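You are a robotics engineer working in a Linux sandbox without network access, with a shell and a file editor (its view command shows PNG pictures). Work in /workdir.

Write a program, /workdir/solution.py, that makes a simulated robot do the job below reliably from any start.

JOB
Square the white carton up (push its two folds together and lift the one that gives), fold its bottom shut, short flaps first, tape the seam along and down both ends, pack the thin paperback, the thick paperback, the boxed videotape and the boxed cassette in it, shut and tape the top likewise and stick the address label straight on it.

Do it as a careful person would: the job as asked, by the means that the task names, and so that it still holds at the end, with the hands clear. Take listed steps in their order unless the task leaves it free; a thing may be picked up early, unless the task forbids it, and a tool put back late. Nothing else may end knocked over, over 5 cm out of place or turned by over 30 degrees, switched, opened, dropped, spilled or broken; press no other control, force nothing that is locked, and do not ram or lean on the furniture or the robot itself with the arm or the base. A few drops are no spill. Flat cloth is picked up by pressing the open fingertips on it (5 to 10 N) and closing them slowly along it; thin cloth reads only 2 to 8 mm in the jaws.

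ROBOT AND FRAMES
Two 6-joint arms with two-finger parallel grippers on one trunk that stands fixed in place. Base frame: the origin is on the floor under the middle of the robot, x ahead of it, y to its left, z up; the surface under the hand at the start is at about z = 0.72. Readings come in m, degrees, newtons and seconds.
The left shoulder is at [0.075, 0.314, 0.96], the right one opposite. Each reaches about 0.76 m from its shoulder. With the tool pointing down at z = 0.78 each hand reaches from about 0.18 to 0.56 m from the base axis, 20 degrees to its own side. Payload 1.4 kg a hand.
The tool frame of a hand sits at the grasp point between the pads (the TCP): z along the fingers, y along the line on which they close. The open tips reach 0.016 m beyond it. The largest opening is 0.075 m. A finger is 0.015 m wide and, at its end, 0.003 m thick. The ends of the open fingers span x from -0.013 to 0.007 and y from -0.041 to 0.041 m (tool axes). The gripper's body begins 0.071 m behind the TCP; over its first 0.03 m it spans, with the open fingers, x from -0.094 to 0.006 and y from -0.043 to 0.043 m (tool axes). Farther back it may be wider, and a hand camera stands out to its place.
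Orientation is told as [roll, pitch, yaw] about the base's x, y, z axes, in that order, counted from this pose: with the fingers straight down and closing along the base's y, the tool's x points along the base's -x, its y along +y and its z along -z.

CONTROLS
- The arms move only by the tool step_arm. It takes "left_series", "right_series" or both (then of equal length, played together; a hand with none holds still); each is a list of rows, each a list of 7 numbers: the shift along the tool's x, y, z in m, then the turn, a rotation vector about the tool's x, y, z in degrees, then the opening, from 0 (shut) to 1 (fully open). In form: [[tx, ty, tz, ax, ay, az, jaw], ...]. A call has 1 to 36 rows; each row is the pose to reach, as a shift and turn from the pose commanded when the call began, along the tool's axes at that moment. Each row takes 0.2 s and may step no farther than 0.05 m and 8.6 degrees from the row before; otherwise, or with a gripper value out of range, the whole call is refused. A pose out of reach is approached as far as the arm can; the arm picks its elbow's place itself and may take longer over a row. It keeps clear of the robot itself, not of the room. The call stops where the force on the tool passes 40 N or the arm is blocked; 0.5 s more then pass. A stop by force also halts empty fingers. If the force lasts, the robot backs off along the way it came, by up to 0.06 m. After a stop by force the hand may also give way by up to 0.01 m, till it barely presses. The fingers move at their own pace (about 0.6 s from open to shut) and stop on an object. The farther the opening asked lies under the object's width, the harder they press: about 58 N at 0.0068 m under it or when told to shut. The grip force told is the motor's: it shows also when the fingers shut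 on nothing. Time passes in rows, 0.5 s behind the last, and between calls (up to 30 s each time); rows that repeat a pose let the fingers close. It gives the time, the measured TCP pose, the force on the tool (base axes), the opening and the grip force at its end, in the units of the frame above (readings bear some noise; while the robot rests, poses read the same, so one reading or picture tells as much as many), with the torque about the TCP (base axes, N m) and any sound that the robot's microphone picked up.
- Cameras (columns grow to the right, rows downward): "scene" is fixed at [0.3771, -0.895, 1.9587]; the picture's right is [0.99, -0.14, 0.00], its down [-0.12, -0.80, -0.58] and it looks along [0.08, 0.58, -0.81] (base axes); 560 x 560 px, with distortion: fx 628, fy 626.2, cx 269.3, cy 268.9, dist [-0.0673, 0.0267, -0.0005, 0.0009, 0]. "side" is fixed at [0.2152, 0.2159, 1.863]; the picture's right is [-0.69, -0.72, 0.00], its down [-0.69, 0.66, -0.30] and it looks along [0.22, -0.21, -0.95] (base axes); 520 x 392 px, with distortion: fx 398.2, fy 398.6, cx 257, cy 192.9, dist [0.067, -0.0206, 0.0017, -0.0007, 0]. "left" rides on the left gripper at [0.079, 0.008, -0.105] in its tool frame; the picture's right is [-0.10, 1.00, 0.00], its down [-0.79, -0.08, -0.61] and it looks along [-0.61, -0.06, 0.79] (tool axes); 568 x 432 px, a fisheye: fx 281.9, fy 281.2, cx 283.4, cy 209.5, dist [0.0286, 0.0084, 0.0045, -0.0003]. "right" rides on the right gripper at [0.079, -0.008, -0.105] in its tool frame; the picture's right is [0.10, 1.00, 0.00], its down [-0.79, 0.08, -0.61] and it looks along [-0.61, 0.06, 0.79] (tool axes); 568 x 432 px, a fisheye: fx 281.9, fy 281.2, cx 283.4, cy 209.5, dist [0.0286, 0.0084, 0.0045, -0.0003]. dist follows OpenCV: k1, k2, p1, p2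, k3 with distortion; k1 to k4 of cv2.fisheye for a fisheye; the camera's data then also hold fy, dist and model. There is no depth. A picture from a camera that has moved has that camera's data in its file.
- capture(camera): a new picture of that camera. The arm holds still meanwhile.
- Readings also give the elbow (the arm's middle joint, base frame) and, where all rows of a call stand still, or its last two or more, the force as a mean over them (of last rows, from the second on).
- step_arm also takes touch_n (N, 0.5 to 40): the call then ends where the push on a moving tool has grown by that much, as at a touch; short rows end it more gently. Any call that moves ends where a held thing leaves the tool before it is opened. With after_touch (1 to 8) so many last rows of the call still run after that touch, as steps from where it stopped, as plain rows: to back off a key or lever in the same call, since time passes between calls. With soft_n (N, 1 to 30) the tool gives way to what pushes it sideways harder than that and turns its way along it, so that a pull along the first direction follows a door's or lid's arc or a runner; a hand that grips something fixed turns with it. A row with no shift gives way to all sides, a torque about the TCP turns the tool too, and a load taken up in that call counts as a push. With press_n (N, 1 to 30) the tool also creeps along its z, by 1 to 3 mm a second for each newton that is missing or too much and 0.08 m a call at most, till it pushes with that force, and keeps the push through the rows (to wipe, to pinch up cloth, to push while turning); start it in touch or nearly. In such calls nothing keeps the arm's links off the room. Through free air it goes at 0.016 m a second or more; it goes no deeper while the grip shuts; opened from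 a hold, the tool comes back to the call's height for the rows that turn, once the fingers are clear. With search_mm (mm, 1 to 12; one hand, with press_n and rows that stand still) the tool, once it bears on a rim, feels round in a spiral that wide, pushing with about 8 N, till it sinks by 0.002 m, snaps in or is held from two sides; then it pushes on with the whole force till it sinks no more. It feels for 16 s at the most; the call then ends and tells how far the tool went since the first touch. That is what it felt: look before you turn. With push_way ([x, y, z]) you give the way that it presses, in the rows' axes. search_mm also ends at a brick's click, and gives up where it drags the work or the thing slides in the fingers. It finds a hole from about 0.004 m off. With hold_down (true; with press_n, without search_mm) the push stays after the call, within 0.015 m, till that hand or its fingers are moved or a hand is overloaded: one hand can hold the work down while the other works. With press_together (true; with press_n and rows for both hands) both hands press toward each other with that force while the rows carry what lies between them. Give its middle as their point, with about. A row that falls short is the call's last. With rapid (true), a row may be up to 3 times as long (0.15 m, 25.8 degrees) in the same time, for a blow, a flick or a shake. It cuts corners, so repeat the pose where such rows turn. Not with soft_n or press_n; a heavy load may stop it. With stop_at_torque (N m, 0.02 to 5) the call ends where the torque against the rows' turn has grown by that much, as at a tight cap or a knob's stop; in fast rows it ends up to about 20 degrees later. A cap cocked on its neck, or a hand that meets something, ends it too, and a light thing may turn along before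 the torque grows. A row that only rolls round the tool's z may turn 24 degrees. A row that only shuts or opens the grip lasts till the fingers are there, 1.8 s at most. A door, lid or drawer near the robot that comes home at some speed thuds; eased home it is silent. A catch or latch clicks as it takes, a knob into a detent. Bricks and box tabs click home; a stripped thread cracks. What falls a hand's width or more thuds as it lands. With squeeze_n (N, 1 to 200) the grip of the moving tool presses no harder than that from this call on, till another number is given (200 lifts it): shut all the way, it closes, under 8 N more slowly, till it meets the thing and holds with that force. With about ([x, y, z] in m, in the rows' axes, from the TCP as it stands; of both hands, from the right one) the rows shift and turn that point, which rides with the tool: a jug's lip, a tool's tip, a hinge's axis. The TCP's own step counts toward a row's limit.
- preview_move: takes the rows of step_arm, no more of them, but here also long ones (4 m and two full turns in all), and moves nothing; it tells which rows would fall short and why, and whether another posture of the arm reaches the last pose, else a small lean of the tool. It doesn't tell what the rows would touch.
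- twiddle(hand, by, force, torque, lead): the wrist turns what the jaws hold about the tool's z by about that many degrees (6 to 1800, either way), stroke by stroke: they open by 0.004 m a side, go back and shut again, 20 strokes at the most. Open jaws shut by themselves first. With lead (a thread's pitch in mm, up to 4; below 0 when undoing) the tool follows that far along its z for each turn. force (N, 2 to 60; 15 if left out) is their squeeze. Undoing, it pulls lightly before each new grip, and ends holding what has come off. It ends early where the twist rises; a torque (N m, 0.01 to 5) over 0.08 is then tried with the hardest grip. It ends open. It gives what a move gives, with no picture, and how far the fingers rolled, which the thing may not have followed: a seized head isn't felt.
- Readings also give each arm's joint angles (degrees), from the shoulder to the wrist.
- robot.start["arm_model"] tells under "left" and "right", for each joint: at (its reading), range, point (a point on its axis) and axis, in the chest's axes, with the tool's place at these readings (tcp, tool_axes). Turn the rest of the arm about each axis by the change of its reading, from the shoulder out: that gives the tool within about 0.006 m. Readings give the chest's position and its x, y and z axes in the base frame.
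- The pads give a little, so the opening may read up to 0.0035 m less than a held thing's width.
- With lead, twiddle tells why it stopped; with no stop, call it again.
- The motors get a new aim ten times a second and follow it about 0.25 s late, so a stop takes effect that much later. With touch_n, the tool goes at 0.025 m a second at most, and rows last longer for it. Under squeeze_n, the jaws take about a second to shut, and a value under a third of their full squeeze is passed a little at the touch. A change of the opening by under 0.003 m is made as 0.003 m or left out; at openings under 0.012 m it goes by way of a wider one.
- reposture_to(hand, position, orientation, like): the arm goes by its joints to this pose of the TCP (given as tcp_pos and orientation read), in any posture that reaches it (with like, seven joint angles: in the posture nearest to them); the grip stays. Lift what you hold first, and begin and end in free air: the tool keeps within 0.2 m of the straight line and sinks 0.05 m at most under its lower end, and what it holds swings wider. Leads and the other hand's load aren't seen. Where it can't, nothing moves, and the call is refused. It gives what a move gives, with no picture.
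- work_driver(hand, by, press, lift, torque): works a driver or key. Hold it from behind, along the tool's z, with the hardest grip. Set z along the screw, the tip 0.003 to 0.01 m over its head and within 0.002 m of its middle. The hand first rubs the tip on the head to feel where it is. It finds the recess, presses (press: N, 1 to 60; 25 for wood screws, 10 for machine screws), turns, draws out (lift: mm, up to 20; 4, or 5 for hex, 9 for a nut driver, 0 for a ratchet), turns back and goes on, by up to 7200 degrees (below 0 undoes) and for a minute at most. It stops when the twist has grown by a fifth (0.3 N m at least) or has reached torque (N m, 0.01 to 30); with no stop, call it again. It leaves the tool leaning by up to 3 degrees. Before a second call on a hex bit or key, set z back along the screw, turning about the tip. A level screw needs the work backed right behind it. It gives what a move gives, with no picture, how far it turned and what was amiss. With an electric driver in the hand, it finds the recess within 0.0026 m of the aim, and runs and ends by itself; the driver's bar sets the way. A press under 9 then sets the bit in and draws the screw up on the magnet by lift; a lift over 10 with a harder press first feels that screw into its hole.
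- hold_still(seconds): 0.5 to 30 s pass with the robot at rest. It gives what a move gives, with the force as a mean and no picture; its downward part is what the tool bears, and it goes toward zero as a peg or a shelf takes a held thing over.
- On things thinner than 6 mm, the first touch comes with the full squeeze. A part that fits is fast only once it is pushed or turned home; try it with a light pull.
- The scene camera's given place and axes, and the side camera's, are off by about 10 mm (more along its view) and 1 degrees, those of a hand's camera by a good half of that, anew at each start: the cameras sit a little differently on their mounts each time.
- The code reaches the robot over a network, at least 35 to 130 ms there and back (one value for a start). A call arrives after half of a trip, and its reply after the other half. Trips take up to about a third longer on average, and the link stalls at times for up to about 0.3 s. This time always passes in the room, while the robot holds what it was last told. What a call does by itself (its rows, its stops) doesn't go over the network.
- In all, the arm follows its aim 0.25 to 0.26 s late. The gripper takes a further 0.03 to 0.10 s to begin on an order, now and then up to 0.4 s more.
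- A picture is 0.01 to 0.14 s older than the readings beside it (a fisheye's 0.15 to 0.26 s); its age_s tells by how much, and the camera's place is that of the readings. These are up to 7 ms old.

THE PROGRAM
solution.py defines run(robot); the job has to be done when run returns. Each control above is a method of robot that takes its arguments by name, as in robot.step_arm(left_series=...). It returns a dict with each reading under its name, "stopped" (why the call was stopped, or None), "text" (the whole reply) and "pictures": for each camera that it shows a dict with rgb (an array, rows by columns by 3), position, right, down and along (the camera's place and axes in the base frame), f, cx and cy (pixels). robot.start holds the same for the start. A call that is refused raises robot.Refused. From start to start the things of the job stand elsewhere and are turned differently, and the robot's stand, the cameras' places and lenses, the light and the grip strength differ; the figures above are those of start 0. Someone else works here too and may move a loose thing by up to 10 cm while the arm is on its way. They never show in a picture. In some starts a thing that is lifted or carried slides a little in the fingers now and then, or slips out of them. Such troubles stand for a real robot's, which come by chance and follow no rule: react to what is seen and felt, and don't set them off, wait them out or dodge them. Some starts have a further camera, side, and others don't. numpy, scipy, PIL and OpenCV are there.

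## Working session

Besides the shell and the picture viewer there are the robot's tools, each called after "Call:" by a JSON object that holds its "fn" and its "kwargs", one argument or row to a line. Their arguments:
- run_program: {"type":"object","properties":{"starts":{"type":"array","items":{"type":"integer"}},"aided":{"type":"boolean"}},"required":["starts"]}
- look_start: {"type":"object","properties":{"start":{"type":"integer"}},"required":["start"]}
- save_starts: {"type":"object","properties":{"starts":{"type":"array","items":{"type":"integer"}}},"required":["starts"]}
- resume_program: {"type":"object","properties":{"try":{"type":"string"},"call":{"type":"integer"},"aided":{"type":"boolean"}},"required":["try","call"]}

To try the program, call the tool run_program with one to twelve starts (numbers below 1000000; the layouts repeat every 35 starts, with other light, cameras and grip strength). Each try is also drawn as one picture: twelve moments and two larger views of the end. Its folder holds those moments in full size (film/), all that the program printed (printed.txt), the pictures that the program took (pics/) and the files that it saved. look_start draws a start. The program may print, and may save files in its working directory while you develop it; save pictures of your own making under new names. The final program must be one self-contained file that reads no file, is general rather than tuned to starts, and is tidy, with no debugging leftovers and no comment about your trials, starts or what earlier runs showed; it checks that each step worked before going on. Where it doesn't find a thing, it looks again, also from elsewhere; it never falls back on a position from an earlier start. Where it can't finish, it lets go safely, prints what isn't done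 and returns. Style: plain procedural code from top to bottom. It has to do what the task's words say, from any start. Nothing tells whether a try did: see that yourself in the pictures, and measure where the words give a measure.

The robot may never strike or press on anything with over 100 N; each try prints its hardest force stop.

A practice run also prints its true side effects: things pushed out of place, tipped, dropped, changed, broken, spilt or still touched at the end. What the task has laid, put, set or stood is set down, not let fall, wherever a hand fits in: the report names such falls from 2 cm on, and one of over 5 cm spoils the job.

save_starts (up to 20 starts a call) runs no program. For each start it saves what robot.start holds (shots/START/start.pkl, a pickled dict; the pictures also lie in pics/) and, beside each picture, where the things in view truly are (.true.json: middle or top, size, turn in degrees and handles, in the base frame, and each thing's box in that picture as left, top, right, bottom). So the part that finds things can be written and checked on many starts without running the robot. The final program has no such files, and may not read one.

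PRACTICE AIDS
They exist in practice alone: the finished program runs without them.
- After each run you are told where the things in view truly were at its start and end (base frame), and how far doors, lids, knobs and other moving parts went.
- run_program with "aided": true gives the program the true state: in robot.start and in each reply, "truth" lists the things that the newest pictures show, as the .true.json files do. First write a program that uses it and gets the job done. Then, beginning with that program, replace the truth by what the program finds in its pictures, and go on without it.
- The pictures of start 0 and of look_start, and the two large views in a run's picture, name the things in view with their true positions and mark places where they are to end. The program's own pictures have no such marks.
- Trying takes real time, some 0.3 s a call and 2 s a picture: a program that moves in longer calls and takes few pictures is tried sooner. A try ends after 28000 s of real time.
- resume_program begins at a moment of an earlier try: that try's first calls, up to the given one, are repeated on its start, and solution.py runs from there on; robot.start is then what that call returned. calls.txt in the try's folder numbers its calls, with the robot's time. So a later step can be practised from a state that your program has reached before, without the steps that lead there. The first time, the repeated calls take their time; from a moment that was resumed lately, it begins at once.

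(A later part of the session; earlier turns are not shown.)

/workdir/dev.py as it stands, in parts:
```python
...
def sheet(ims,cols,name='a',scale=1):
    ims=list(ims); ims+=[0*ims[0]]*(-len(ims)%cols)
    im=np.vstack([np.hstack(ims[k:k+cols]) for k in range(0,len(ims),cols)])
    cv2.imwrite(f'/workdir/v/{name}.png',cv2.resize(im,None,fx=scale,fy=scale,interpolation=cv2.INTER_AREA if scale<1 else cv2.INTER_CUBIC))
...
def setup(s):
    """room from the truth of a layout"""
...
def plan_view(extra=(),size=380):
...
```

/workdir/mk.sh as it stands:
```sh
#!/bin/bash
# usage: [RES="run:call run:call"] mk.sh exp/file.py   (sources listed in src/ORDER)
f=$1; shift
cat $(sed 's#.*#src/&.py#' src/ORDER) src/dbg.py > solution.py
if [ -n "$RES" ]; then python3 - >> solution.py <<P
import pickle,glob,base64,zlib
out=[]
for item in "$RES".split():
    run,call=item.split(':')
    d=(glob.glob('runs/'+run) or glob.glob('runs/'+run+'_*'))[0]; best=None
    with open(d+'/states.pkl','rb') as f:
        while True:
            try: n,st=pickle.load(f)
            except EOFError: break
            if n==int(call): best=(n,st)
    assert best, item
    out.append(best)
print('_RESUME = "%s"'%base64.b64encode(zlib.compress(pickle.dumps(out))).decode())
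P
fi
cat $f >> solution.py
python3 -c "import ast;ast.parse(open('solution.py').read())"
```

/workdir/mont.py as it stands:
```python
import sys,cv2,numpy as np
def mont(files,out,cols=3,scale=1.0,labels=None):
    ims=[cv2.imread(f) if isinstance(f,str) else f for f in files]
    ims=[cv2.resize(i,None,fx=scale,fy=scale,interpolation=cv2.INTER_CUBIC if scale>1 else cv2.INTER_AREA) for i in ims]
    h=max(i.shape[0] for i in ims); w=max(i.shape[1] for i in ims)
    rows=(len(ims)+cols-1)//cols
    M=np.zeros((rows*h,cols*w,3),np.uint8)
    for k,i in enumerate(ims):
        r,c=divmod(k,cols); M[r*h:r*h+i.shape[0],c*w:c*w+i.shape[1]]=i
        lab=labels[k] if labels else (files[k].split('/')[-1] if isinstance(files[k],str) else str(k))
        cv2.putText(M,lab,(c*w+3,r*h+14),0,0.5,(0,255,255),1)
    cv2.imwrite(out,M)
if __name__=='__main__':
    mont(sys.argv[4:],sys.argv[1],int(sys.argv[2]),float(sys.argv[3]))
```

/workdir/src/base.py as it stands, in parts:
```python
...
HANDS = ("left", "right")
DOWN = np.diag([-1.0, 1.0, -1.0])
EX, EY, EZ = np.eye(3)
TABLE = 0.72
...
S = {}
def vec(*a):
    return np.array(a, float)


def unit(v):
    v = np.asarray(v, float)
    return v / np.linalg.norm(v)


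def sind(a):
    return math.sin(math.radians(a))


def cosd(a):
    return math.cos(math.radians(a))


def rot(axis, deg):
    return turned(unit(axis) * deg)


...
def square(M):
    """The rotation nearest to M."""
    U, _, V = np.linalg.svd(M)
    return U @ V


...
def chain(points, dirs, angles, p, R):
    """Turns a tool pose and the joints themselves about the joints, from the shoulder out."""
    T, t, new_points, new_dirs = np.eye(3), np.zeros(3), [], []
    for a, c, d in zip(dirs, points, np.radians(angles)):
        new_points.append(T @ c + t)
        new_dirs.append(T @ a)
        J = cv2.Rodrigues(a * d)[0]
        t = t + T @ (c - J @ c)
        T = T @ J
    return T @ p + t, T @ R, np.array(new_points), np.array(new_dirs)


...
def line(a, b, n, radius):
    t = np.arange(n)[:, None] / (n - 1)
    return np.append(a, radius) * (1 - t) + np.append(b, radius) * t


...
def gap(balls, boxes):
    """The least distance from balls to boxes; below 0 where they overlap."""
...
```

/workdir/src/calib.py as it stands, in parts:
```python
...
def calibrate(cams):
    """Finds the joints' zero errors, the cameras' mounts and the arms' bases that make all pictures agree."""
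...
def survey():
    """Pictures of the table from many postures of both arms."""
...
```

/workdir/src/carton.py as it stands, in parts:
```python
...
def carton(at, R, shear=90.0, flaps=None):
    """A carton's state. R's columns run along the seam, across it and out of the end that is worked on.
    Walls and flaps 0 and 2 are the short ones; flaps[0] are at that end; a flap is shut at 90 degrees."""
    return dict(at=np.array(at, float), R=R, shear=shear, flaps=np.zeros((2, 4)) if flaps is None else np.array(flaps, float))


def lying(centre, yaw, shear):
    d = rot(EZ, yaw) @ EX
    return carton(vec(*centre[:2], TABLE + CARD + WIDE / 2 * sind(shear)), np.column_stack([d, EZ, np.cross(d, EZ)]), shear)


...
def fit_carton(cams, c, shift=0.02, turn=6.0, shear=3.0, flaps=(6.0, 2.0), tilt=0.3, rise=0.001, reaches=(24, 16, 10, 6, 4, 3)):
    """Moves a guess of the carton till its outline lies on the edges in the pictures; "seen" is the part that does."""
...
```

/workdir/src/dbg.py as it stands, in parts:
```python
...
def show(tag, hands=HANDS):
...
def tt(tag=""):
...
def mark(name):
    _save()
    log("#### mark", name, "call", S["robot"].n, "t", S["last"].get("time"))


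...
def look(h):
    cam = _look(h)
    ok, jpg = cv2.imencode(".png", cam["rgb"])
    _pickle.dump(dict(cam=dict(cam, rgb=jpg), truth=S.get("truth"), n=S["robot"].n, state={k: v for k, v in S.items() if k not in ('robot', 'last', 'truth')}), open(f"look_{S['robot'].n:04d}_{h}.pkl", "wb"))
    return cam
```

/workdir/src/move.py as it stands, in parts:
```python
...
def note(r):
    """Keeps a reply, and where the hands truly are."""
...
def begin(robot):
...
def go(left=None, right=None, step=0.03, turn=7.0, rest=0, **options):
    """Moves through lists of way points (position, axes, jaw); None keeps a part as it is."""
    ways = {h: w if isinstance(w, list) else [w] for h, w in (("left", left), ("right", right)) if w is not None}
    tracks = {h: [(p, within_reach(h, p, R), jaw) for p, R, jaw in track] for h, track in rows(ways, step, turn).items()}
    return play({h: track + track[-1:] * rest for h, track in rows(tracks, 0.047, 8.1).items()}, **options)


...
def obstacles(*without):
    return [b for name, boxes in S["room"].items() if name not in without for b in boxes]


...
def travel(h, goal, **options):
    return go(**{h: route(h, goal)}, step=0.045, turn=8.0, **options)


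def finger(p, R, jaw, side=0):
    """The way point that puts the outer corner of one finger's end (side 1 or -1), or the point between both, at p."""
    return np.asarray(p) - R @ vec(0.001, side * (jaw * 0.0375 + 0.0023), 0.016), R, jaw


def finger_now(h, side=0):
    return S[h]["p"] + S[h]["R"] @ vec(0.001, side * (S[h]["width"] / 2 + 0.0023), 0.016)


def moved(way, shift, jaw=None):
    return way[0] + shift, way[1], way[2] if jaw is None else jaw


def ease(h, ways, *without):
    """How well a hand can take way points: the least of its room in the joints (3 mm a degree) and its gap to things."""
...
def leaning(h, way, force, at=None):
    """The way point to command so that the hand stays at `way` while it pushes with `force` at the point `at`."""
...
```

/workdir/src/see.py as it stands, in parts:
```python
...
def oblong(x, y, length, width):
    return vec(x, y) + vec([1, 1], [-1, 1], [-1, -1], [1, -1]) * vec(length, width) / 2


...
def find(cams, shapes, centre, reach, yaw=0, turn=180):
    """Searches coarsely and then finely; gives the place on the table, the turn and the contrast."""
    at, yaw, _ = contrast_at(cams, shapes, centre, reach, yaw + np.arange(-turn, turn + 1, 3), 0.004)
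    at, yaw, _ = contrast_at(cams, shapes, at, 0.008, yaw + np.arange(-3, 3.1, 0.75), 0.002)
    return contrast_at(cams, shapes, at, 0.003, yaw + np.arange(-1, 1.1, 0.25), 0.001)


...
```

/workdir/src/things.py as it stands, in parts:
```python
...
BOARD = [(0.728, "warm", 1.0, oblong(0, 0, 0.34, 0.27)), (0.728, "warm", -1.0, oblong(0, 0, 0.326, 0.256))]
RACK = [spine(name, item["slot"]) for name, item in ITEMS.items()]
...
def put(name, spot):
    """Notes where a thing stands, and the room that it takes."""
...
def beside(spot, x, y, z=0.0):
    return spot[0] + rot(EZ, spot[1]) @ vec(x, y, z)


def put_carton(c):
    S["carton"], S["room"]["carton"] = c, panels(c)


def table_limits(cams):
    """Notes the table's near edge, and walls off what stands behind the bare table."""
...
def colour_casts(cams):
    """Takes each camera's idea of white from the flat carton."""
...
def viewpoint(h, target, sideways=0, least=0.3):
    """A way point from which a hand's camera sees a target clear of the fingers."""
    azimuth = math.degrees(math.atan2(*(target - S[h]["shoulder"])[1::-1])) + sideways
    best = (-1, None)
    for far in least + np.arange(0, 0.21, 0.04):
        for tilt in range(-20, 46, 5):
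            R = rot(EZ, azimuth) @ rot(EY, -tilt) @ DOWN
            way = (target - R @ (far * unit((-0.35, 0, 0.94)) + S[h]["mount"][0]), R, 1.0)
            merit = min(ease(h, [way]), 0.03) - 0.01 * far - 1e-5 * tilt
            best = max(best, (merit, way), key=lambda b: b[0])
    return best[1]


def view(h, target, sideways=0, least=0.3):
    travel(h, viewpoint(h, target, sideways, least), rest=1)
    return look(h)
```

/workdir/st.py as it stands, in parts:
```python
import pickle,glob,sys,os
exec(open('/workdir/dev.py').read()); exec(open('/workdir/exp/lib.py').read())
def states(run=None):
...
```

```bash
cd /workdir; cat exp/e11.py exp/e12.py exp/e13.py exp/e15.py
```

```text
def run(robot):
    robot = begin(robot)
    def look():
        snap("side"); c, F = rim()
        S["room"]["carton"] = [box(c - 0.063 * EZ, (0.227, 0.157, 0.276), F)]
        return c + 0.003 * EZ, F, F[:, 0], F[:, 1]
    P = lambda k, th, rho=0.068, jaw=0: pinch(c, F, k, th, 27, -0.002, rho, jaw, 1)
    c, F, d, m = look()
    def L0(th, out=0.0, N=0):
        w = end(on_flap(c - 0.0035 * EZ, F, 0, th, np.interp(th, [30, 60, 100], [0.06, 0.056, 0.048]), 0.0, out), tool(F, 0, np.interp(th, [30, 95], [42, 55]), 0), 0, 0)
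        return leaning("left", w, -N * (cosd(th) * d + sind(th) * EZ))
    travel("left", L0(20, 0.025))
    go(left=[L0(th, N=N) for th, N in ((25, 0), (40, 2), (55, 3.5), (70, 4.5), (85, 5.5), (100, 6))], step=0.012); rep("L100", c, F)
    bear = lambda N: leaning("left", end(on_flap(c - 0.0035 * EZ, F, 0, 106, 0.044), tool(F, 0, 74, 0), 0, 0), -N * EZ, c + 0.105 * d)
    go(left=[bear(6), up(bear(13), -0.004)], step=0.012); rep("bear", c, F, ["left"])
    c, F, d, m = look()
    def T(th, lean, rho=0.056, jaw=0.6, off=0.0, N=0):
        R = P(2, lean)[1]
        return leaning("right", end(on_flap(c - 0.0035 * EZ, F, 2, th, rho, off, 0.0023), R, jaw, 1 if R[:, 1] @ (EZ - d) > 0 else -1), N * (cosd(th) * d - sind(th) * EZ))
    go(right=[T(26, 24, jaw=j) for j in (0.2, 0.4, 0.6)] + [T(th, lean, N=N) for th, lean, N in ((40, 24, 2), (55, 20, 3.5))], step=0.012); rep("R55", c, F, ["right"])
    go(right=[T(th, lean, off=off, N=5) for th, lean, off in ((70, 14, 0.005), (85, 7, 0.01), (100, 0, 0.012), (120, 0, 0.012))], step=0.012, rest=15); rep("R98", c, F)
    c, F, d, m = look()
    RR = tool(F, 90, 0, 22)
    plug = lambda z, jaw=1, x=0.0: end(c + m * 0.018 + d * x + z * EZ, RR, jaw, 0)
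    go(right=[plug(-0.006, 0.6, -0.035), plug(-0.006, 0.8, -0.018), plug(-0.006, 1, -0.003)], step=0.008); rep("slid", c, F)
    c, F, d, m = look()
    settle(right=plug(-0.006, 1, 0))
    go(right=up(S["right"]["aim"], -0.018))
    rep("plug", c, F); snap("side"); mark("plug")
    Q = lambda k, th, jaw=0, off=0.094: pinch(c, F, k, th, 72, off, 0.056, jaw, 1)
    go(left=[up(bear(0), 0.02), end(c + d * 0.1 + 0.04 * EZ, L0(100)[1], 0, 0), end(c + d * 0.16 + 0.05 * EZ, L0(100)[1], 0, 0), Q(3, 0, 0.5, 0.16), Q(3, 0, 0.5)]); tt("Lout")
    if truth()["white carton left bottom flap"]["now"] < 85: return
    go(left=Q(3, 0), rest=2, squeeze_n=200)
    go(left=[Q(3, th) for th in (10, 20, 30, 40, 54)]); rep("far52", c, F); snap("side")
    if truth()["white carton back bottom flap"]["now"] < 35: return
    tipR = lambda k, th, out=0.0, N=0: leaning("right", end(on_flap(c, F, k, th, 0.052, -0.02, out), RR, 0, 0), -N * EZ)
    go(right=[plug(0.0), (plug(0.03, 0.5)[0] + 0.006 * m, RR, 0.5), (plug(0.075, 0)[0] + 0.01 * m, RR, 0)]); tt("unplug")
    go(left=[Q(3, th) for th in (62, 72)]); rep("far68", c, F, ["left"])
    c, F, d, m = look()
    go(right=[tipR(3, 65, 0.03), tipR(3, 67, N=4)])
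    go(left=[Q(3, 66, 0.15)] * 2 + [Q(3, 66, 0.15, 0.16)]); tt("handed")
    go(right=[tipR(3, 80, N=7), tipR(3, 95, N=9)], rest=5); rep("far95", c, F, ["right"])
    c, F, d, m = look()
    go(right=[tipR(3, 70), tipR(3, 45), up(tipR(3, 45), 0.06)], left=[Q(1, 0, 0.5, 0.17)]); tt("farfree")
    go(left=Q(1, 0, 0.5)); go(left=Q(1, 0), rest=2)
    go(left=[Q(1, th) for th in (10, 20, 30, 40, 50, 60, 72)]); rep("near68", c, F, ["left"])
    c, F, d, m = look()
    go(right=[up(tipR(1, 67), 0.07), tipR(1, 67, N=4)])
    go(left=[Q(1, 66, 0.15)] * 2 + [Q(1, 66, 0.15, 0.16)]); tt("handed")
    go(right=[tipR(1, 80, N=7), tipR(1, 95, N=9)], rest=5); rep("near95", c, F, ["right"]); snap("side")
    go(right=[tipR(1, 70), tipR(1, 45), up(tipR(1, 45), 0.06)]); tt("free")
    travel("left", (vec(0.28, 0.3, 1.0), DOWN, 0)); travel("right", (vec(0.3, -0.28, 0.98), DOWN, 1))
    snap("side"); snap("scene"); tt("free"); mark("creased")


def run(robot):
    robot = begin(robot)
    def look():
        snap("side"); c, F = rim()
        S["room"]["carton"] = [box(c - 0.063 * EZ, (0.227, 0.157, 0.276), F)]
        return c + 0.003 * EZ, F, F[:, 0], F[:, 1]
    c, F, d, m = look()
    RR = tool(F, 90, 0, 22)
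    plug = lambda z, jaw=1, x=0.0: end(c + m * 0.018 + d * x + z * EZ, RR, jaw, 0)
    Q = lambda k, th, jaw=0, off=0.096: pinch(c, F, k, th, 70, off, 0.06, jaw, 1)
    go(left=Q(3, 0, 0.5)); go(left=Q(3, 0), rest=2, squeeze_n=200)
    go(left=[Q(3, th) for th in (10, 20, 30, 40, 54)]); tt("far52")
    go(right=[plug(0.0), (plug(0.03, 0.5)[0] + 0.006 * m, RR, 0.5), (plug(0.1, 0)[0] + 0.03 * m, RR, 0)])
    travel("right", (vec(0.3, -0.28, 0.98), DOWN, 1))
    for k in (3, 1):
        if k == 1:
            c, F, d, m = look()
            go(left=[Q(1, 0, 0.5, 0.17), Q(1, 0, 0.5)]); go(left=Q(1, 0), rest=2); tt("near")
            go(left=[Q(1, th) for th in (10, 20, 30, 40, 50)])
        go(left=[Q(k, th) for th in (62, 72, 82)]); rep("roll", c, F, ["left"]); log(np.round(S["left"]["q"]))
        note(robot.hold_still(seconds=15))
        go(left=[Q(k, th) for th in (70, 58, 47)]); go(left=Q(k, 47, 0.4)); go(left=Q(k, 47, 0.4, 0.17)); tt("free")
    c, F, d, m = look(); mark("creased")
    RL = tool(F, 0, 60, 0)
    def both(th, dz=0.0, N=0):
        jaw = min(1, (0.0768 - 0.053 * sind(th)) / 0.04)
        return leaning("left", end(c + 0.075 * d + (0.053 * cosd(th) + 0.003 + dz) * EZ, RL, jaw, 0), -N * EZ)
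    go(left=[(both(44, 0.035)[0] + 0.07 * d, RL, 1), both(44, 0.03)])
    go(left=[both(th, N=N) for th, N in ((44, 0), (55, 4), (66, 9), (78, 14), (90, 18))], step=0.012); rep("both", c, F, ["left"])
    snap("side"); snap("scene"); mark("held")


def run(robot):
    robot = begin(robot)
    snap("side"); c, F = rim(); d, m = F[:, 0], F[:, 1]
    S["room"]["carton"] = [box(c - 0.1 * EZ, (0.227, 0.157, 0.204), F)]
    b, B = vec(0.51, -0.38, 0.757), rot(EZ, 0)
    S["room"]["feeder"] = [box(b + B @ vec(-0.041, -0.068, 0.008), (0.124, 0.118, 0.076), B)]
    at = lambda h, psi, G, dz, jaw: (h + rot(EZ, psi) @ G[0] + dz * EZ, rot(EZ, psi) @ G[1], jaw)
    h0, h1, psi = vec(0.416, -0.327, 0.757), b + B @ vec(-0.18, -0.02, 0), 62
    A, G = gun_grip(0, 90, 0.018), gun_grip(1, 82, 0.042)
    travel("right", at(h0, 2, A, 0.08, 0.6)); go(right=at(h0, 2, A, 0.003, 0.6)); go(right=at(h0, 2, A, 0.003, 0), rest=2, squeeze_n=200); tg("grip")
    mid = h0 + vec(-0.06, 0, 0)
    go(right=[at(h0, 2, A, 0.025, 0), at(mid, 22, A, 0.025, 0), at(h1, psi, A, 0.025, 0)]); snap("side"); tg("carried")
    go(right=at(h1, psi, A, 0.003, 0)); go(right=at(h1, psi, A, 0.003, 0.6)); go(right=at(h1, psi, A, 0.1, 0.6)); snap("side"); tg("parked")
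    travel("right", at(h1, psi, G, 0.09, 0.6)); snap("right"); snap("side")
    g = truth()["blue tape gun"]; h1, psi = vec(*g["handles"][0]), g["yaw"]
    go(right=at(h1, psi, G, 0.003, 0.6)); go(right=at(h1, psi, G, 0.003, 0), rest=2); tg("regrip"); snap("right")
    go(right=at(h1, psi, G, 0.11, 0)); snap("side"); tg("lift")
    S["right"]["load"] = gun_load(G); S["G"] = G
    travel("right", gun_way(c - 0.17 * d + 0.03 * EZ, F, 0, G))
    snap("right"); snap("left"); snap("scene"); snap("side"); tg("ready"); tt("ready"); mark("ready")
    log(S["right"]["aim"][0] + S["right"]["aim"][1] @ G[1].T @ -G[0], S["right"]["p"] + S["right"]["R"] @ G[1].T @ -G[0], S["right"]["p"] + S["right"]["R"] @ G[1].T @ (vec(0.0925, 0.0178, 0) - G[0]))


def run(robot):
    robot = begin(robot)
    snap("side"); c, F = rim(); d, m = F[:, 0], F[:, 1]; c = c + 0.005 * EZ
    G = true_grip()
    W = lambda s, z, beta: gun_way(c + s * d + z * EZ, F, beta, G)
    def at(tag, pics=False):
        if pics: snap("scene"); snap("left")
        snap("side"); g = true_grip(); X = (S["right"]["R"] @ g[1].T)[:, 0]
        log(tag, "roller", np.round(1000 * F.T @ (roller(G) - c)), np.round(1000 * F.T @ (roller(g) - c)), "beta", round(math.degrees(math.atan2(-X @ d, -X[2]))), "F", np.round(F.T @ S["right"]["force"], 1), "c", np.round(1000 * F.T @ (rim()[0] - c)))
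    P = lambda s, z, beta, f=np.zeros(3): leaning("right", W(s, z, beta), f, c + s * d + z * EZ)
    for beta in (-62,):
        go(right=P(-0.155, -0.055, beta), turn=5); steady("right", W(-0.15, -0.055, beta), 1); snap("side"); G = true_grip(); steady("right", W(-0.145, -0.055, beta), 1); at("free")
        go(right=P(-0.1255, -0.055, beta, 2.5 * d), step=0.01, rest=2)
        r = go(right=P(-0.1255, -0.008, beta, 2.5 * d), step=0.008); at("up%d" % beta)
    go(right=[P(-0.1235, 0.004, -50, 1.5 * d - 1.5 * EZ), P(-0.115, 0.0115, -35, 0.5 * d - 2.5 * EZ), P(-0.1, 0.012, -25, -3 * EZ)], step=0.004, turn=4); at("corner")
    go(right=[P(-0.05, 0.012, -10, -3 * EZ), P(0.0, 0.012, 5, -3 * EZ)], step=0.008); at("mid")
    if abs((roller(G) - c) @ d) > 0.03: return
    RL = tool(F, 0, 60, 0)
    S["room"]["carton"] = [box(c - 0.1 * EZ, (0.227, 0.157, 0.2), F)]
    go(left=[end(c + 0.085 * d + 0.01 * EZ, RL, 0.6, 0), end(c + 0.14 * d + 0.04 * EZ, RL, 0.3, 0)])
    R = axes(vec(0, -sind(70), -cosd(70)), x=-EZ) @ rot(EZ, -100)
    H = lambda dz, N: leaning("left", tip(c + 0.04 * d - 0.062 * m + dz * EZ, R, 0), -N * EZ)
    travel("left", H(0.04, 0)); go(left=[H(0.004, 0), H(0, 10)], step=0.012); rep("hold", c, F, ["left"]); snap("scene"); mark("hold")
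    go(right=[P(0.05, 0.012, 20, -3 * EZ), P(0.095, 0.012, 35, -2.5 * EZ)], step=0.008); at("near")
    go(right=[P(0.108, 0.012, 42, -2 * EZ - 1 * d), P(0.121, 0.006, 47, -1.0 * EZ - 2 * d), P(0.1255, -0.01, 56, -2.5 * d)], step=0.004, turn=4); at("round")
    go(right=[P(0.1255, -0.025, 64, -2.5 * d), P(0.1255, -0.055, 66, -2.5 * d)], step=0.005); at("down", True); mark("down")
    go(right=[P(0.1255, -0.055, 48, -2 * d), P(0.1255, -0.055, 30, -2 * d)], step=0.005, turn=5); at("cut")
    go(right=[P(0.15, -0.05, 30), P(0.15, 0.05, 20), P(0.0, 0.07, 10)], step=0.02); at("off", True)
```

View /workdir/start0/pics/000_scene.png

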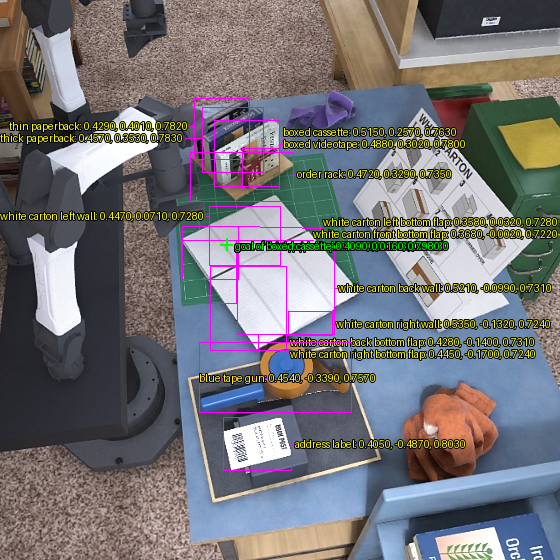

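```bash
cd /workdir; rm -f v/a.png; cat > /tmp/t1.py <<'E'
exec(open('/workdir/dev.py').read())
ims=[]
for s in range(35):
    setup(s); im=plan_view(size=300)
    k=300/1.3
    for h in HANDS:
        p=S[h]['shoulder']; cv2.circle(im,(int((0.65-p[1])*k),int((0.9-p[0])*k)-12),3,(255,0,0),-1)
    cv2.putText(im,str(s),(3,14),0,0.5,(0,0,0)); cv2.line(im,(0,int(0.62*k)),(300,int(0.62*k)),(200,200,255))
    ims.append(im[25:,20:-10]); cv2.putText(ims[-1],str(s),(3,14),0,0.5,(0,0,0))
sheet(ims,5)
E
python3 /tmp/t1.py
```

```text
(no output)
```

View /workdir/v/a.png

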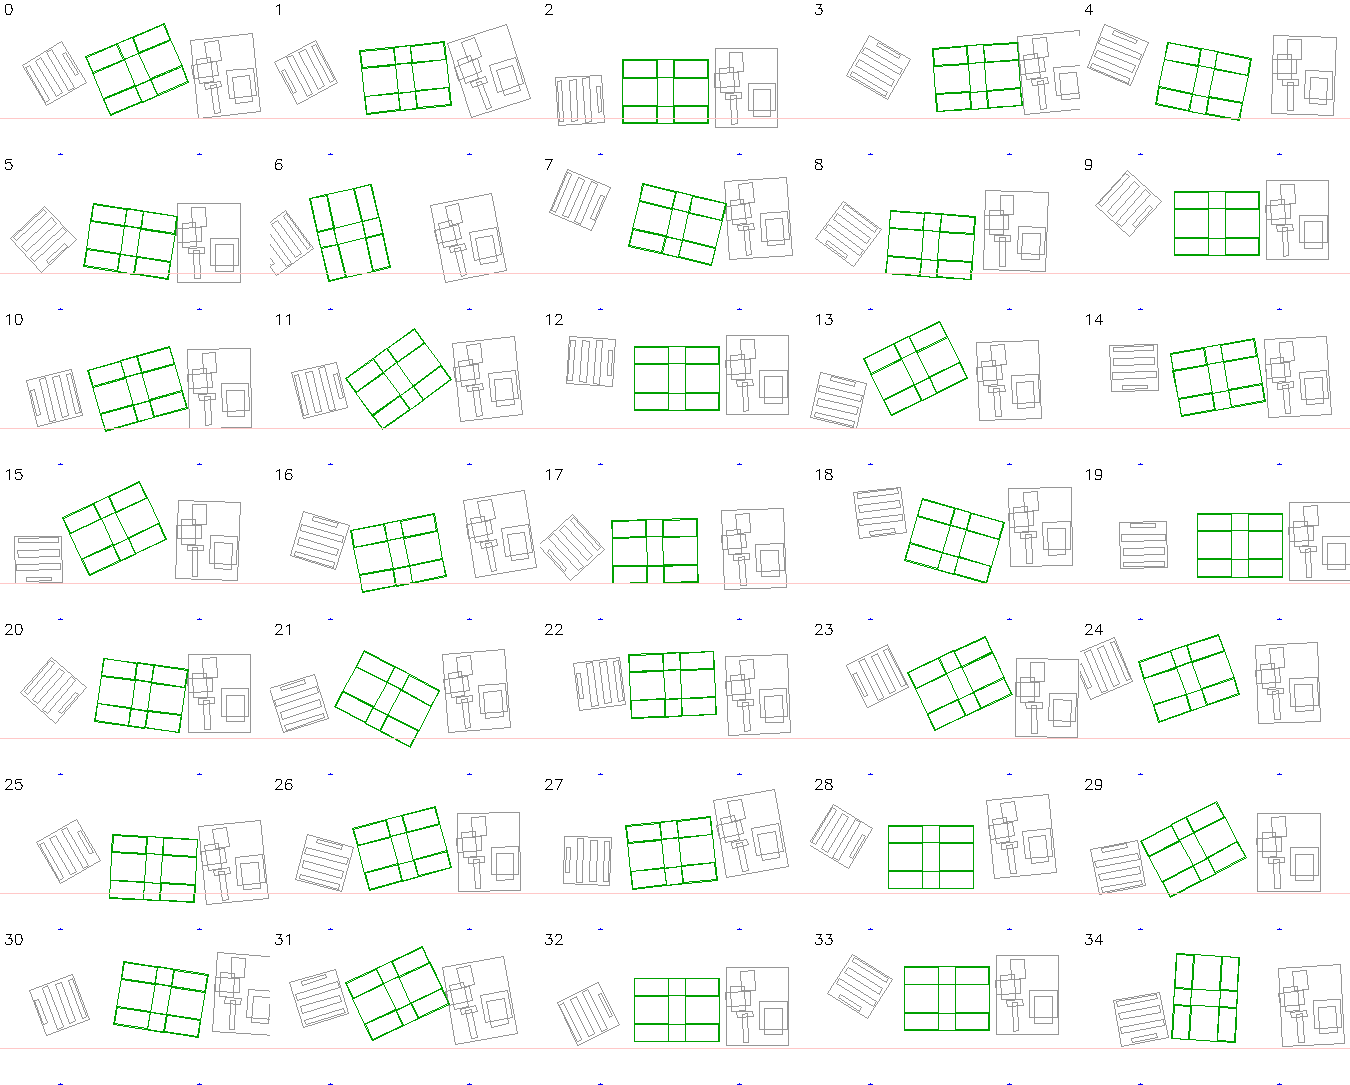

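```bash
cd /workdir; cat >> src/move.py <<'E'


def search(merit, starts, spread, tries=120):
    """The numbers near one of the starts that have the most merit, and that merit."""
    dice = np.random.default_rng(1)
    best = sorted(((merit(vec(*x)), vec(*x)) for x in starts), key=lambda b: -b[0])[:3]
    for k in range(tries):
        i = k % len(best) if k < 0.6 * tries else int(np.argmax([b[0] for b in best]))
        x = best[i][1] + dice.normal(size=len(spread)) * spread * (1.1 - k / tries) * (dice.random(len(spread)) < 0.7)
        best[i] = max(best[i], (merit(x), x), key=lambda b: b[0])
    return max(best, key=lambda b: b[0])[::-1]
E
cat > src/square.py <<'E'


# ---------------------------------------------------------------- squaring the carton up

FOLD = 0.187
BITE_JAW = 0.152


def fold_axes(yaw, lean, pitch):
    return rot(EZ, yaw + 90) @ rot(EX, lean) @ rot(EY, -pitch) @ DOWN


def fold_ways(at, yaw, pitches):
    """Where the fingertips go down beside the two folds of the flat carton."""
    d, floor = rot(EZ, yaw) @ EX, vec(at[0], at[1], TABLE)
    return (finger(floor - (FOLD + 0.016) * d, fold_axes(yaw, -20, pitches[0]), 0, 1),
            finger(floor + (FOLD + 0.022) * d, fold_axes(yaw, 22, pitches[1]), BITE_JAW, -1))


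def flat_rim(at, yaw):
    corners = np.c_[oblong(0, 0, 0.374, 0.276), np.full(4, TABLE + 0.004)] @ rot(EZ, yaw).T + vec(at[0], at[1], 0)
    return np.vstack([line(a, b, 9, 0)[1:] for a, b in zip(corners, np.roll(corners, 1, 0))])


def room_to_square(at, yaw):
    """How much room there is to square the carton up at a place, and the best pitch for each hand."""
    d, floor = rot(EZ, yaw) @ EX, vec(at[0], at[1], TABLE)
    least = min(gap(flat_rim(at, yaw), obstacles("table", "carton")) + 0.008, at[0] - FOLD * abs(d[0]) - 0.07 * abs(d[1]) - S["edge"])
    pitches = []
    for k, h in enumerate(HANDS):
        options = []
        for pitch in (0, 8, 16):
            later = (finger(floor - 0.045 * d, fold_axes(yaw, -34, pitch), 0, -1),
                     finger(floor + 0.17 * d + 0.15 * EZ, fold_axes(yaw, 22, pitch), BITE_JAW, 1))[k]
            options.append((min(ease(h, [fold_ways(at, yaw, (pitch, pitch))[k], later], "table", "carton"), 0.02) - pitch * 2e-4, pitch))
            if options[-1][0] > 0.0165:
                break
        least = min(least, max(options)[0])
        pitches.append(max(options)[1])
    return least, pitches
E
echo square >> src/ORDER
cat > /tmp/t2.py <<'E'
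exec(open('/workdir/dev.py').read())
ims=[]
for s in range(35):
    setup(s); c=S['carton']; at=c['at']; yaw=math.degrees(math.atan2(c['R'][1,0],c['R'][0,0]))
    t=time.time()
    r0=room_to_square(at,yaw)
    def merit(x): return min(room_to_square(x[:2],x[2])[0],0.015)-0.02*np.linalg.norm(x[:2]-at[:2])-5e-5*abs(x[2]-yaw)
    mid=(S['rack'][0][1]+S['board'][0][1])/2
    x,mer=search(merit,[(at[0],at[1],yaw)]+[(xx,mid+0.02,w) for xx in (0.4,0.48) for w in (-60,-90,-120)],(0.02,0.02,8))
    r=room_to_square(x[:2],x[2])
    print(s,'%.3f'%r0[0],at[:2].round(2),round(yaw),'->',x.round(2),'%.3f'%r[0],r[1],'%.1fs'%(time.time()-t))
E
python3 /tmp/t2.py
```

```text
0 -0.012 [ 0.49 -0.03] -67 -> [  0.47  -0.05 -64.28] 0.010 [0, 16] 0.6s
1 -0.019 [ 0.45 -0.02] -84 -> [  0.39   0.02 -81.73] 0.005 [16, 16] 0.7s
2 -0.015 [0.39 0.02] -90 -> [  0.51   0.07 -86.3 ] 0.016 [0, 8] 0.6s
3 -0.027 [ 0.46 -0.16] -86 -> [  0.38  -0.11 -90.  ] 0.015 [16, 16] 0.6s
4 0.007 [0.44 0.03] -101 -> [   0.44    0.02 -101.68] 0.015 [0, 16] 0.5s
5 -0.019 [ 0.42 -0.  ] -99 -> [   0.41    0.02 -105.09] 0.003 [0, 16] 0.7s
6 -0.390 [0.45 0.22] 13 -> [  0.49   0.13 -79.27] 0.016 [0, 16] 0.5s
7 -0.003 [ 0.49 -0.03] -103 -> [   0.48   -0.01 -103.78] 0.015 [8, 16] 0.5s
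8 -0.021 [0.4  0.04] -94 -> [   0.4     0.   -102.76] -0.001 [0, 0] 0.7s
9 -0.016 [ 0.5  -0.03] -90 -> [  0.42   0.   -90.39] 0.016 [16, 16] 0.6s
10 -0.017 [ 0.45 -0.03] -74 -> [  0.43  -0.08 -70.39] -0.001 [0, 0] 0.7s
11 -0.064 [0.49 0.01] -54 -> [   0.48    0.   -107.21] 0.013 [8, 16] 0.7s
12 -0.016 [ 0.5  -0.03] -90 -> [  0.42  -0.   -90.8 ] 0.016 [16, 16] 0.7s
13 -0.073 [0.54 0.11] -64 -> [   0.48    0.07 -113.97] 0.013 [16, 16] 0.6s
14 -0.019 [ 0.5  -0.03] -80 -> [  0.38  -0.02 -89.42] 0.012 [16, 16] 0.7s
15 -0.043 [0.52 0.07] -65 -> [  0.41   0.03 -93.23] 0.005 [0, 16] 0.7s
16 -0.019 [0.41 0.01] -79 -> [   0.44   -0.03 -102.55] 0.015 [0, 16] 0.6s
17 -0.023 [0.42 0.07] -89 -> [  0.42   0.04 -73.17] 0.006 [16, 0] 0.7s
18 -0.006 [ 0.46 -0.06] -106 -> [  0.42  -0.06 -88.08] 0.015 [16, 16] 0.6s
19 -0.015 [ 0.44 -0.13] -90 -> [   0.42   -0.1  -100.85] 0.016 [0, 16] 0.6s
20 -0.015 [ 0.46 -0.05] -98 -> [   0.47   -0.02 -111.28] 0.011 [8, 16] 0.6s
21 0.007 [0.45 0.05] -118 -> [   0.46    0.05 -118.  ] 0.015 [16, 8] 0.5s
22 -0.025 [ 0.51 -0.01] -88 -> [  0.37  -0.02 -86.85] -0.000 [16, 16] 0.7s
23 -0.043 [ 0.52 -0.09] -65 -> [  0.38  -0.06 -89.29] 0.016 [16, 16] 0.6s
24 -0.040 [0.54 0.09] -71 -> [  0.48   0.09 -71.2 ] 0.016 [0, 16] 0.4s
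25 -0.015 [ 0.39 -0.1 ] -93 -> [  0.45  -0.1  -78.85] -0.000 [16, 0] 0.7s
26 -0.025 [ 0.47 -0.01] -75 -> [  0.5    0.02 -99.02] -0.001 [0, 16] 0.7s
27 -0.015 [ 0.45 -0.01] -84 -> [   0.43   -0.02 -102.9 ] 0.004 [0, 0] 0.7s
28 0.014 [0.44 0.04] -90 -> [  0.43   0.04 -89.93] 0.016 [16, 16] 0.6s
29 -0.031 [0.47 0.07] -62 -> [   0.45    0.06 -108.53] -0.001 [0, 16] 0.7s
30 0.003 [ 0.49 -0.13] -99 -> [  0.46  -0.12 -99.28] 0.016 [8, 16] 0.5s
31 -0.040 [0.52 0.01] -65 -> [   0.45    0.04 -116.56] -0.003 [8, 8] 0.5s
32 -0.016 [ 0.44 -0.03] -90 -> [   0.45   -0.   -106.57] 0.015 [0, 16] 0.6s
33 -0.015 [ 0.49 -0.03] -90 -> [  0.39  -0.01 -85.51] 0.015 [16, 16] 0.7s
34 -0.262 [0.5  0.02] -3 -> [  0.41  -0.07 -96.7 ] 0.010 [0, 16] 0.7s
```

```bash
cd /workdir; python3 - <<'E'
import re
p='src/base.py'; s=open(p).read()
s=s.replace('''S = {}

''','''S = {}


class Trouble(Exception):
    """A step that can't be done."""

''',1)
s=s.replace('''def rot(axis, deg):''','''def heading(v):
    return math.degrees(math.atan2(v[1], v[0]))


def wrapped(angle, period=360):
    return (angle + period / 2) % period - period / 2


def rot(axis, deg):''',1)
open(p,'w').write(s)
p='src/things.py'; s=open(p).read()
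s=s.replace("math.degrees(math.atan2(*(target - S[h][\"shoulder\"])[1::-1]))",'heading(target - S[h]["shoulder"])')
s+='''

def pictures(*hands):
    """New pictures of the fixed cameras and of these hands' cameras."""
    return [look(name) for name in S["fixed"] + list(hands)]


SHAPES = {"flat carton": (FLAT, 0.07), "gun": (GUN, 0.045), "label": (LABEL, 0.15), "board": (BOARD, 0.045), "rack": (RACK, 0.11)}


def spot_of(name, cams, centre, reach, yaw=0, turn=180, hands=HANDS):
    """Where a thing is; if it doesn't stand out in the pictures, the hands look for it from other sides."""
    shapes, enough = SHAPES[name]
    for h, sideways in [(h, sideways) for sideways in (0, 30, -30) for h in hands] + [(None, 0)]:
        at, found, contrast = find(cams, shapes, centre, reach, yaw, turn)
        log("   find", name, at[:2], found, round(contrast, 3))
        if contrast > enough:
            return at, wrapped(found)
        if h:
            cams, reach = cams + [view(h, vec(*centre[:2], TABLE), sideways)], max(reach, 0.15)
    raise Trouble(f"the {name} is not found")


def put_rack(spot):
    put("rack", spot)
    for name, item in ITEMS.items():
        put(name, (beside(spot, 0, item["slot"]), spot[1]))


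def find_things():
    for _ in range(2):
        cams = survey()
        if calibrate(cams):
            break
    put_carton(lying(*spot_of("flat carton", cams, (0.5, 0.05), 0.3), 2))
    colour_casts(cams)
    table_limits(cams)
    put("board", spot_of("board", cams, (0.47, -0.36), 0.2, 0, 45, ["right"]))
    put("gun", spot_of("gun", cams, S["board"][0], 0.2, hands=["right"]))
    put("label", spot_of("label", cams, S["board"][0], 0.2, S["board"][1], 90, ["right"]))
    put_rack(spot_of("rack", cams, (0.5, 0.35), 0.28, hands=["left"]))
    S["gun's place"] = S["gun"]
'''
open(p,'w').write(s)
p='src/square.py'; s=open(p).read()
s+='''

def flat_spot():
    return S["carton"]["at"] * vec(1, 1, 0) + TABLE * EZ, heading(S["carton"]["R"][:, 0])


def place_to_square():
    """The roomiest place near by to which the flat carton can slide."""
    (at, yaw), things = flat_spot(), obstacles("table", "carton")
    now, clear = vec(at[0], at[1], yaw), min(gap(flat_rim(at, yaw), things), 0.005)

    def merit(x):
        graze = min(gap(flat_rim(y[:2], y[2]), things) for y in np.linspace(now, x, 8)[1:]) - clear
        return min(room_to_square(x[:2], x[2])[0], 0.014) + 1.5 * min(graze, 0) - 0.02 * np.linalg.norm(x[:2] - at[:2]) - 4e-5 * abs(x[2] - yaw)
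    lane = (S["rack"][0][1] + S["board"][0][1]) / 2
    starts = [(x, lane + y, w) for x in (0.38, 0.43, 0.48) for y in (0, 0.025, 0.05) for w in range(-120, -59, 15)]
    x = search(merit, [now] + starts, (0.02, 0.02, 8), 200)[0]
    return vec(x[0], x[1], TABLE), x[2]


def slide_flat(to):
    """Slides the flat carton with the open fingertips of one hand pressed on it."""
    at, yaw = flat_spot()

    def ways(x):
        spots = [(at + t * (to[0] - at), yaw + t * (to[1] - yaw)) for t in np.linspace(0, 1, 5)]
        return [finger(beside(spot, x[0], x[1], 0.011), rot(EZ, spot[1] - yaw + x[2]) @ rot(EY, -x[3]) @ DOWN, 1.0) for spot in spots]

    def merit(h, x):
        return min(ease(h, ways(x), "table", "carton"), 0.03) - 0.05 * abs(x[0]) - 0.2 * abs(x[1]) - 2e-4 * abs(x[3] - 15)
    middle = lambda h: heading((at + to[0]) / 2 - S[h]["shoulder"]) - (to[1] - yaw) / 2
    (x, _), h = max(((search(functools.partial(merit, h), [(0, 0, middle(h), 25)], (0.03, 0.02, 10, 6), 40), h) for h in HANDS),
                    key=lambda b: b[0][1])
    path, drag = ways(x), 2.5 * (to[0] - at) / (np.linalg.norm(to[0] - at) + 0.01)
    log("   slide", h, x, to)
    travel(h, moved(path[0], 0.07 * EZ), rest=1)
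    seen = spot_of("flat carton", pictures(h), at, 0.12, yaw, 30)
    put_carton(lying(*seen, 2))
    if np.linalg.norm(seen[0] - at) < 0.015 and abs(seen[1] - yaw) < 5:
        go(**{h: [moved(path[0], 0.01 * EZ), leaning(h, path[0], -8 * EZ)]}, step=0.015, rest=1)
        go(**{h: [leaning(h, way, drag - 8 * EZ) for way in path[1:]]}, step=0.012, turn=5, rest=1)
        go(**{h: [path[-1], moved(path[-1], 0.1 * EZ)]}, step=0.02, rest=1)
        put_carton(lying(*spot_of("flat carton", pictures(h), to[0], 0.12, to[1], 30), 2))
    aside(h)


def aside(h):
    """Takes a hand to its own side, from where its camera sees the middle of the table."""
    side = (1, -1)[h == "right"]
    travel(h, (vec(0.29, side * 0.2, 1.0), rot(EZ, -40 * side) @ rot(EY, -15) @ DOWN, S[h]["jaw"]))


def push_folds(at, yaw, pitches):
    """Pushes the folds together and lifts the one that gives till the carton is past square; tells whether it opened."""
    d = rot(EZ, yaw) @ EX
    left, right = fold_ways(at, yaw, pitches)
    go(left=leaning("left", left, -EZ), right=leaning("right", right, -3 * EZ), step=0.012, rest=2)
    rising = finger_now("right", 1)
    staying = (rising - 0.368 * d) * vec(1, 1, 0) + (TABLE + 0.0026) * EZ
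    show("down"); log("   corner", rising, finger_now("left", -1))

    def folds(shear, lift=0.002):
        shift = 0.14 * (1 - cosd(min(shear, 90))) * d + lift * EZ
        return staying + shift, rising + shift + WIDE * ((cosd(shear) - 1) * d + (sind(shear) - sind(2)) * EZ)

    def left_at(p, force, lean=20):
        return leaning("left", finger(p, fold_axes(yaw, -lean, pitches[0]), 0, -1), force)

    def right_at(p, force, lean=22):
        return leaning("right", finger(p, fold_axes(yaw, lean, pitches[1]), BITE_JAW, 1), force, p)

    def squeeze(*steps):
        pairs = [(folds(shear, lift), push, np.interp(shear, (25, 92), (20, 34))) for shear, push, lift in steps]
        go(left=[left_at(a, push * unit(c - a), lean) for (a, c), push, lean in pairs],
           right=[right_at(c, push * unit(a - c)) for (a, c), push, _ in pairs], step=0.02, turn=5)
    span = lambda: np.linalg.norm(finger_now("left", -1) - finger_now("right", 1))
    go(left=left_at(staying, -0.5 * EZ), step=0.008, rest=1)
    go(left=left_at(staying, 10 * d), right=right_at(rising, -7 * d - 3 * EZ), step=0.02, turn=5)
    tt("bite"); log("   span", span(), finger_now("left", -1), finger_now("right", 1))
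    squeeze(*[(2, push, 0.011) for push in (14, 20, 24, 28, 28)], (8, 26, 0.005), (15, 20, 0.002), (25, 14, 0.002), (40, 10, 0.002))
    tt("40"); log("   span", span(), finger_now("left", -1), finger_now("right", 1))
    squeeze(*[(shear, 8, 0.002) for shear in (50, 60, 70, 80, 92)])
    tt("92"); log("   span", span(), finger_now("left", -1), finger_now("right", 1))
    a, c = folds(92)
    go(left=left_at(a, 0 * d, 34), right=right_at(c, -4 * d - 10 * EZ), step=0.01)
    go(left=[left_at(a - 0.03 * d + 0.02 * EZ, 0 * d, 30), left_at(a - 0.06 * d + 0.21 * EZ, 0 * d)])
    go(right=[right_at(folds(shear)[1], -4 * sind(shear) * d - 10 * EZ, 22 - (shear - 90) * 0.2) for shear in range(100, 141, 10)], step=0.02)
    tt("140")
    note(S["robot"].hold_still(seconds=10))
    go(right=[right_at(folds(shear)[1], 0 * d, 12) for shear in range(135, 70, -10)], step=0.02)
    go(right=moved(S["right"]["aim"] + (None,), 0.02 * d + 0.06 * EZ))
    tt("free")
    return (staying + 0.25 * d) * vec(1, 1, 0)


def square_up():
    for attempt in range(8):
        at, yaw = flat_spot()
        room, pitches = room_to_square(at, yaw)
        log("   room", round(room, 4), at, yaw)
        if room < 0.008 - 0.004 * attempt:
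            to = place_to_square()
            if room_to_square(*to)[0] > room + 0.002:
                slide_flat(to)
                continue
        for h, way in zip(HANDS, fold_ways(at, yaw, pitches)):
            travel(h, moved(way, 0.05 * EZ))
        seen = spot_of("flat carton", pictures(*HANDS), at, 0.12, yaw, 30)
        put_carton(lying(*seen, 2))
        if np.linalg.norm(seen[0] - at) < 0.008 and abs(seen[1] - yaw) < 3:
            go(*[moved(way, 0.015 * EZ) for way in fold_ways(*seen, pitches)], step=0.015)
            mark("hover")
            centre = push_folds(*seen, pitches)
            c = fit_carton(pictures(*HANDS), lying(centre, seen[1], 85), shear=15)
            log("   fit", c["at"], heading(c["R"][:, 0]), c["shear"], c["seen"]); tt("after")
            put_carton(c)
            return
'''
open(p,'w').write(s)
E
cat > exp/f1.py <<'E'


def run(robot):
    robot = begin(robot)
    find_things()
    mark("found"); tt("start")
    square_up()
    mark("square")
E
./mk.sh exp/f1.py
cat > /tmp/t2.py <<'E'
exec(open('/workdir/dev.py').read())
log=lambda *a:None
for s in range(35):
    setup(s); at,yaw=flat_spot()
    t=time.time()
    to=place_to_square(); things = obstacles("table", "carton")
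    g=min(gap(flat_rim(y[:2], y[2]), things) for y in np.linspace(vec(at[0],at[1],yaw), vec(to[0][0],to[0][1],to[1]), 8))
    r=room_to_square(*to)
    print(s,at[:2].round(2),round(yaw),'->',to[0][:2].round(2),round(to[1]),'%.3f'%r[0],r[1],'graze %.3f %.1fs'%(g,time.time()-t))
E
python3 /tmp/t2.py
```

```text
0 [ 0.49 -0.03] -67 -> [ 0.46 -0.04] -111 0.014 [8, 16] graze 0.006 1.5s
1 [ 0.45 -0.02] -84 -> [0.44 0.01] -102 0.014 [0, 16] graze 0.007 1.4s
2 [0.39 0.02] -90 -> [0.53 0.04] -90 0.015 [0, 8] graze 0.025 1.3s
3 [ 0.46 -0.16] -86 -> [ 0.43 -0.12] -105 0.014 [0, 16] graze 0.000 1.4s
4 [0.44 0.03] -101 -> [0.43 0.02] -101 0.014 [0, 16] graze 0.081 1.3s
5 [ 0.42 -0.  ] -99 -> [0.51 0.02] -88 0.012 [0, 0] graze -0.001 1.7s
6 [0.45 0.22] 13 -> [0.5  0.13] -77 0.014 [0, 16] graze 0.005 1.2s
7 [ 0.49 -0.03] -103 -> [ 0.48 -0.02] -106 0.014 [8, 16] graze -0.003 1.3s
8 [0.4  0.04] -94 -> [0.42 0.03] -105 0.002 [0, 16] graze 0.005 1.7s
9 [ 0.5  -0.03] -90 -> [ 0.42 -0.  ] -90 0.014 [8, 16] graze 0.025 1.4s
10 [ 0.45 -0.03] -74 -> [ 0.48 -0.04] -82 -0.000 [0, 0] graze 0.005 1.6s
11 [0.49 0.01] -54 -> [ 0.47 -0.  ] -105 0.015 [0, 16] graze 0.013 1.5s
12 [ 0.5  -0.03] -90 -> [ 0.42 -0.  ] -90 0.015 [16, 16] graze 0.025 1.5s
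13 [0.54 0.11] -64 -> [0.45 0.08] -115 0.014 [8, 8] graze 0.013 1.4s
14 [ 0.5  -0.03] -80 -> [0.4  0.01] -83 0.014 [16, 16] graze 0.010 1.6s
15 [0.52 0.07] -65 -> [0.46 0.03] -106 0.007 [0, 16] graze 0.011 1.7s
16 [0.41 0.01] -79 -> [ 0.4  -0.04] -95 0.014 [0, 16] graze 0.009 1.4s
17 [0.42 0.07] -89 -> [0.51 0.04] -84 0.014 [0, 8] graze 0.036 1.4s
18 [ 0.46 -0.06] -106 -> [ 0.42 -0.06] -88 0.014 [16, 16] graze 0.019 1.5s
19 [ 0.44 -0.13] -90 -> [ 0.43 -0.12] -108 0.014 [8, 16] graze 0.006 1.4s
20 [ 0.46 -0.05] -98 -> [ 0.42 -0.03] -105 0.007 [0, 8] graze -0.001 1.6s
21 [0.45 0.05] -118 -> [0.46 0.05] -118 0.014 [16, 8] graze 0.014 1.2s
22 [ 0.51 -0.01] -88 -> [ 0.38 -0.01] -84 0.001 [16, 16] graze 0.010 1.6s
23 [ 0.52 -0.09] -65 -> [ 0.38 -0.07] -89 0.014 [16, 16] graze 0.007 1.5s
24 [0.54 0.09] -71 -> [0.5  0.09] -75 0.015 [16, 16] graze 0.039 1.2s
25 [ 0.39 -0.1 ] -93 -> [ 0.43 -0.09] -67 -0.001 [16, 8] graze 0.005 1.5s
26 [ 0.47 -0.01] -75 -> [ 0.42 -0.03] -101 0.000 [16, 8] graze 0.006 1.7s
27 [ 0.45 -0.01] -84 -> [ 0.42 -0.02] -83 -0.003 [0, 8] graze 0.012 1.5s
28 [0.44 0.04] -90 -> [0.44 0.04] -90 0.015 [16, 16] graze 0.059 1.4s
29 [0.47 0.07] -62 -> [0.42 0.02] -107 0.011 [0, 16] graze 0.005 1.8s
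30 [ 0.49 -0.13] -99 -> [ 0.48 -0.12] -100 0.014 [8, 16] graze 0.032 1.4s
31 [0.52 0.01] -65 -> [0.45 0.04] -62 0.004 [16, 16] graze -0.004 1.4s
32 [ 0.44 -0.03] -90 -> [ 0.44 -0.01] -110 0.014 [0, 16] graze 0.006 1.5s
33 [ 0.49 -0.03] -90 -> [ 0.4  -0.01] -85 0.014 [16, 16] graze 0.025 1.6s
34 [0.5  0.02] -3 -> [ 0.44 -0.07] -106 0.008 [0, 16] graze -0.004 1.5s
```

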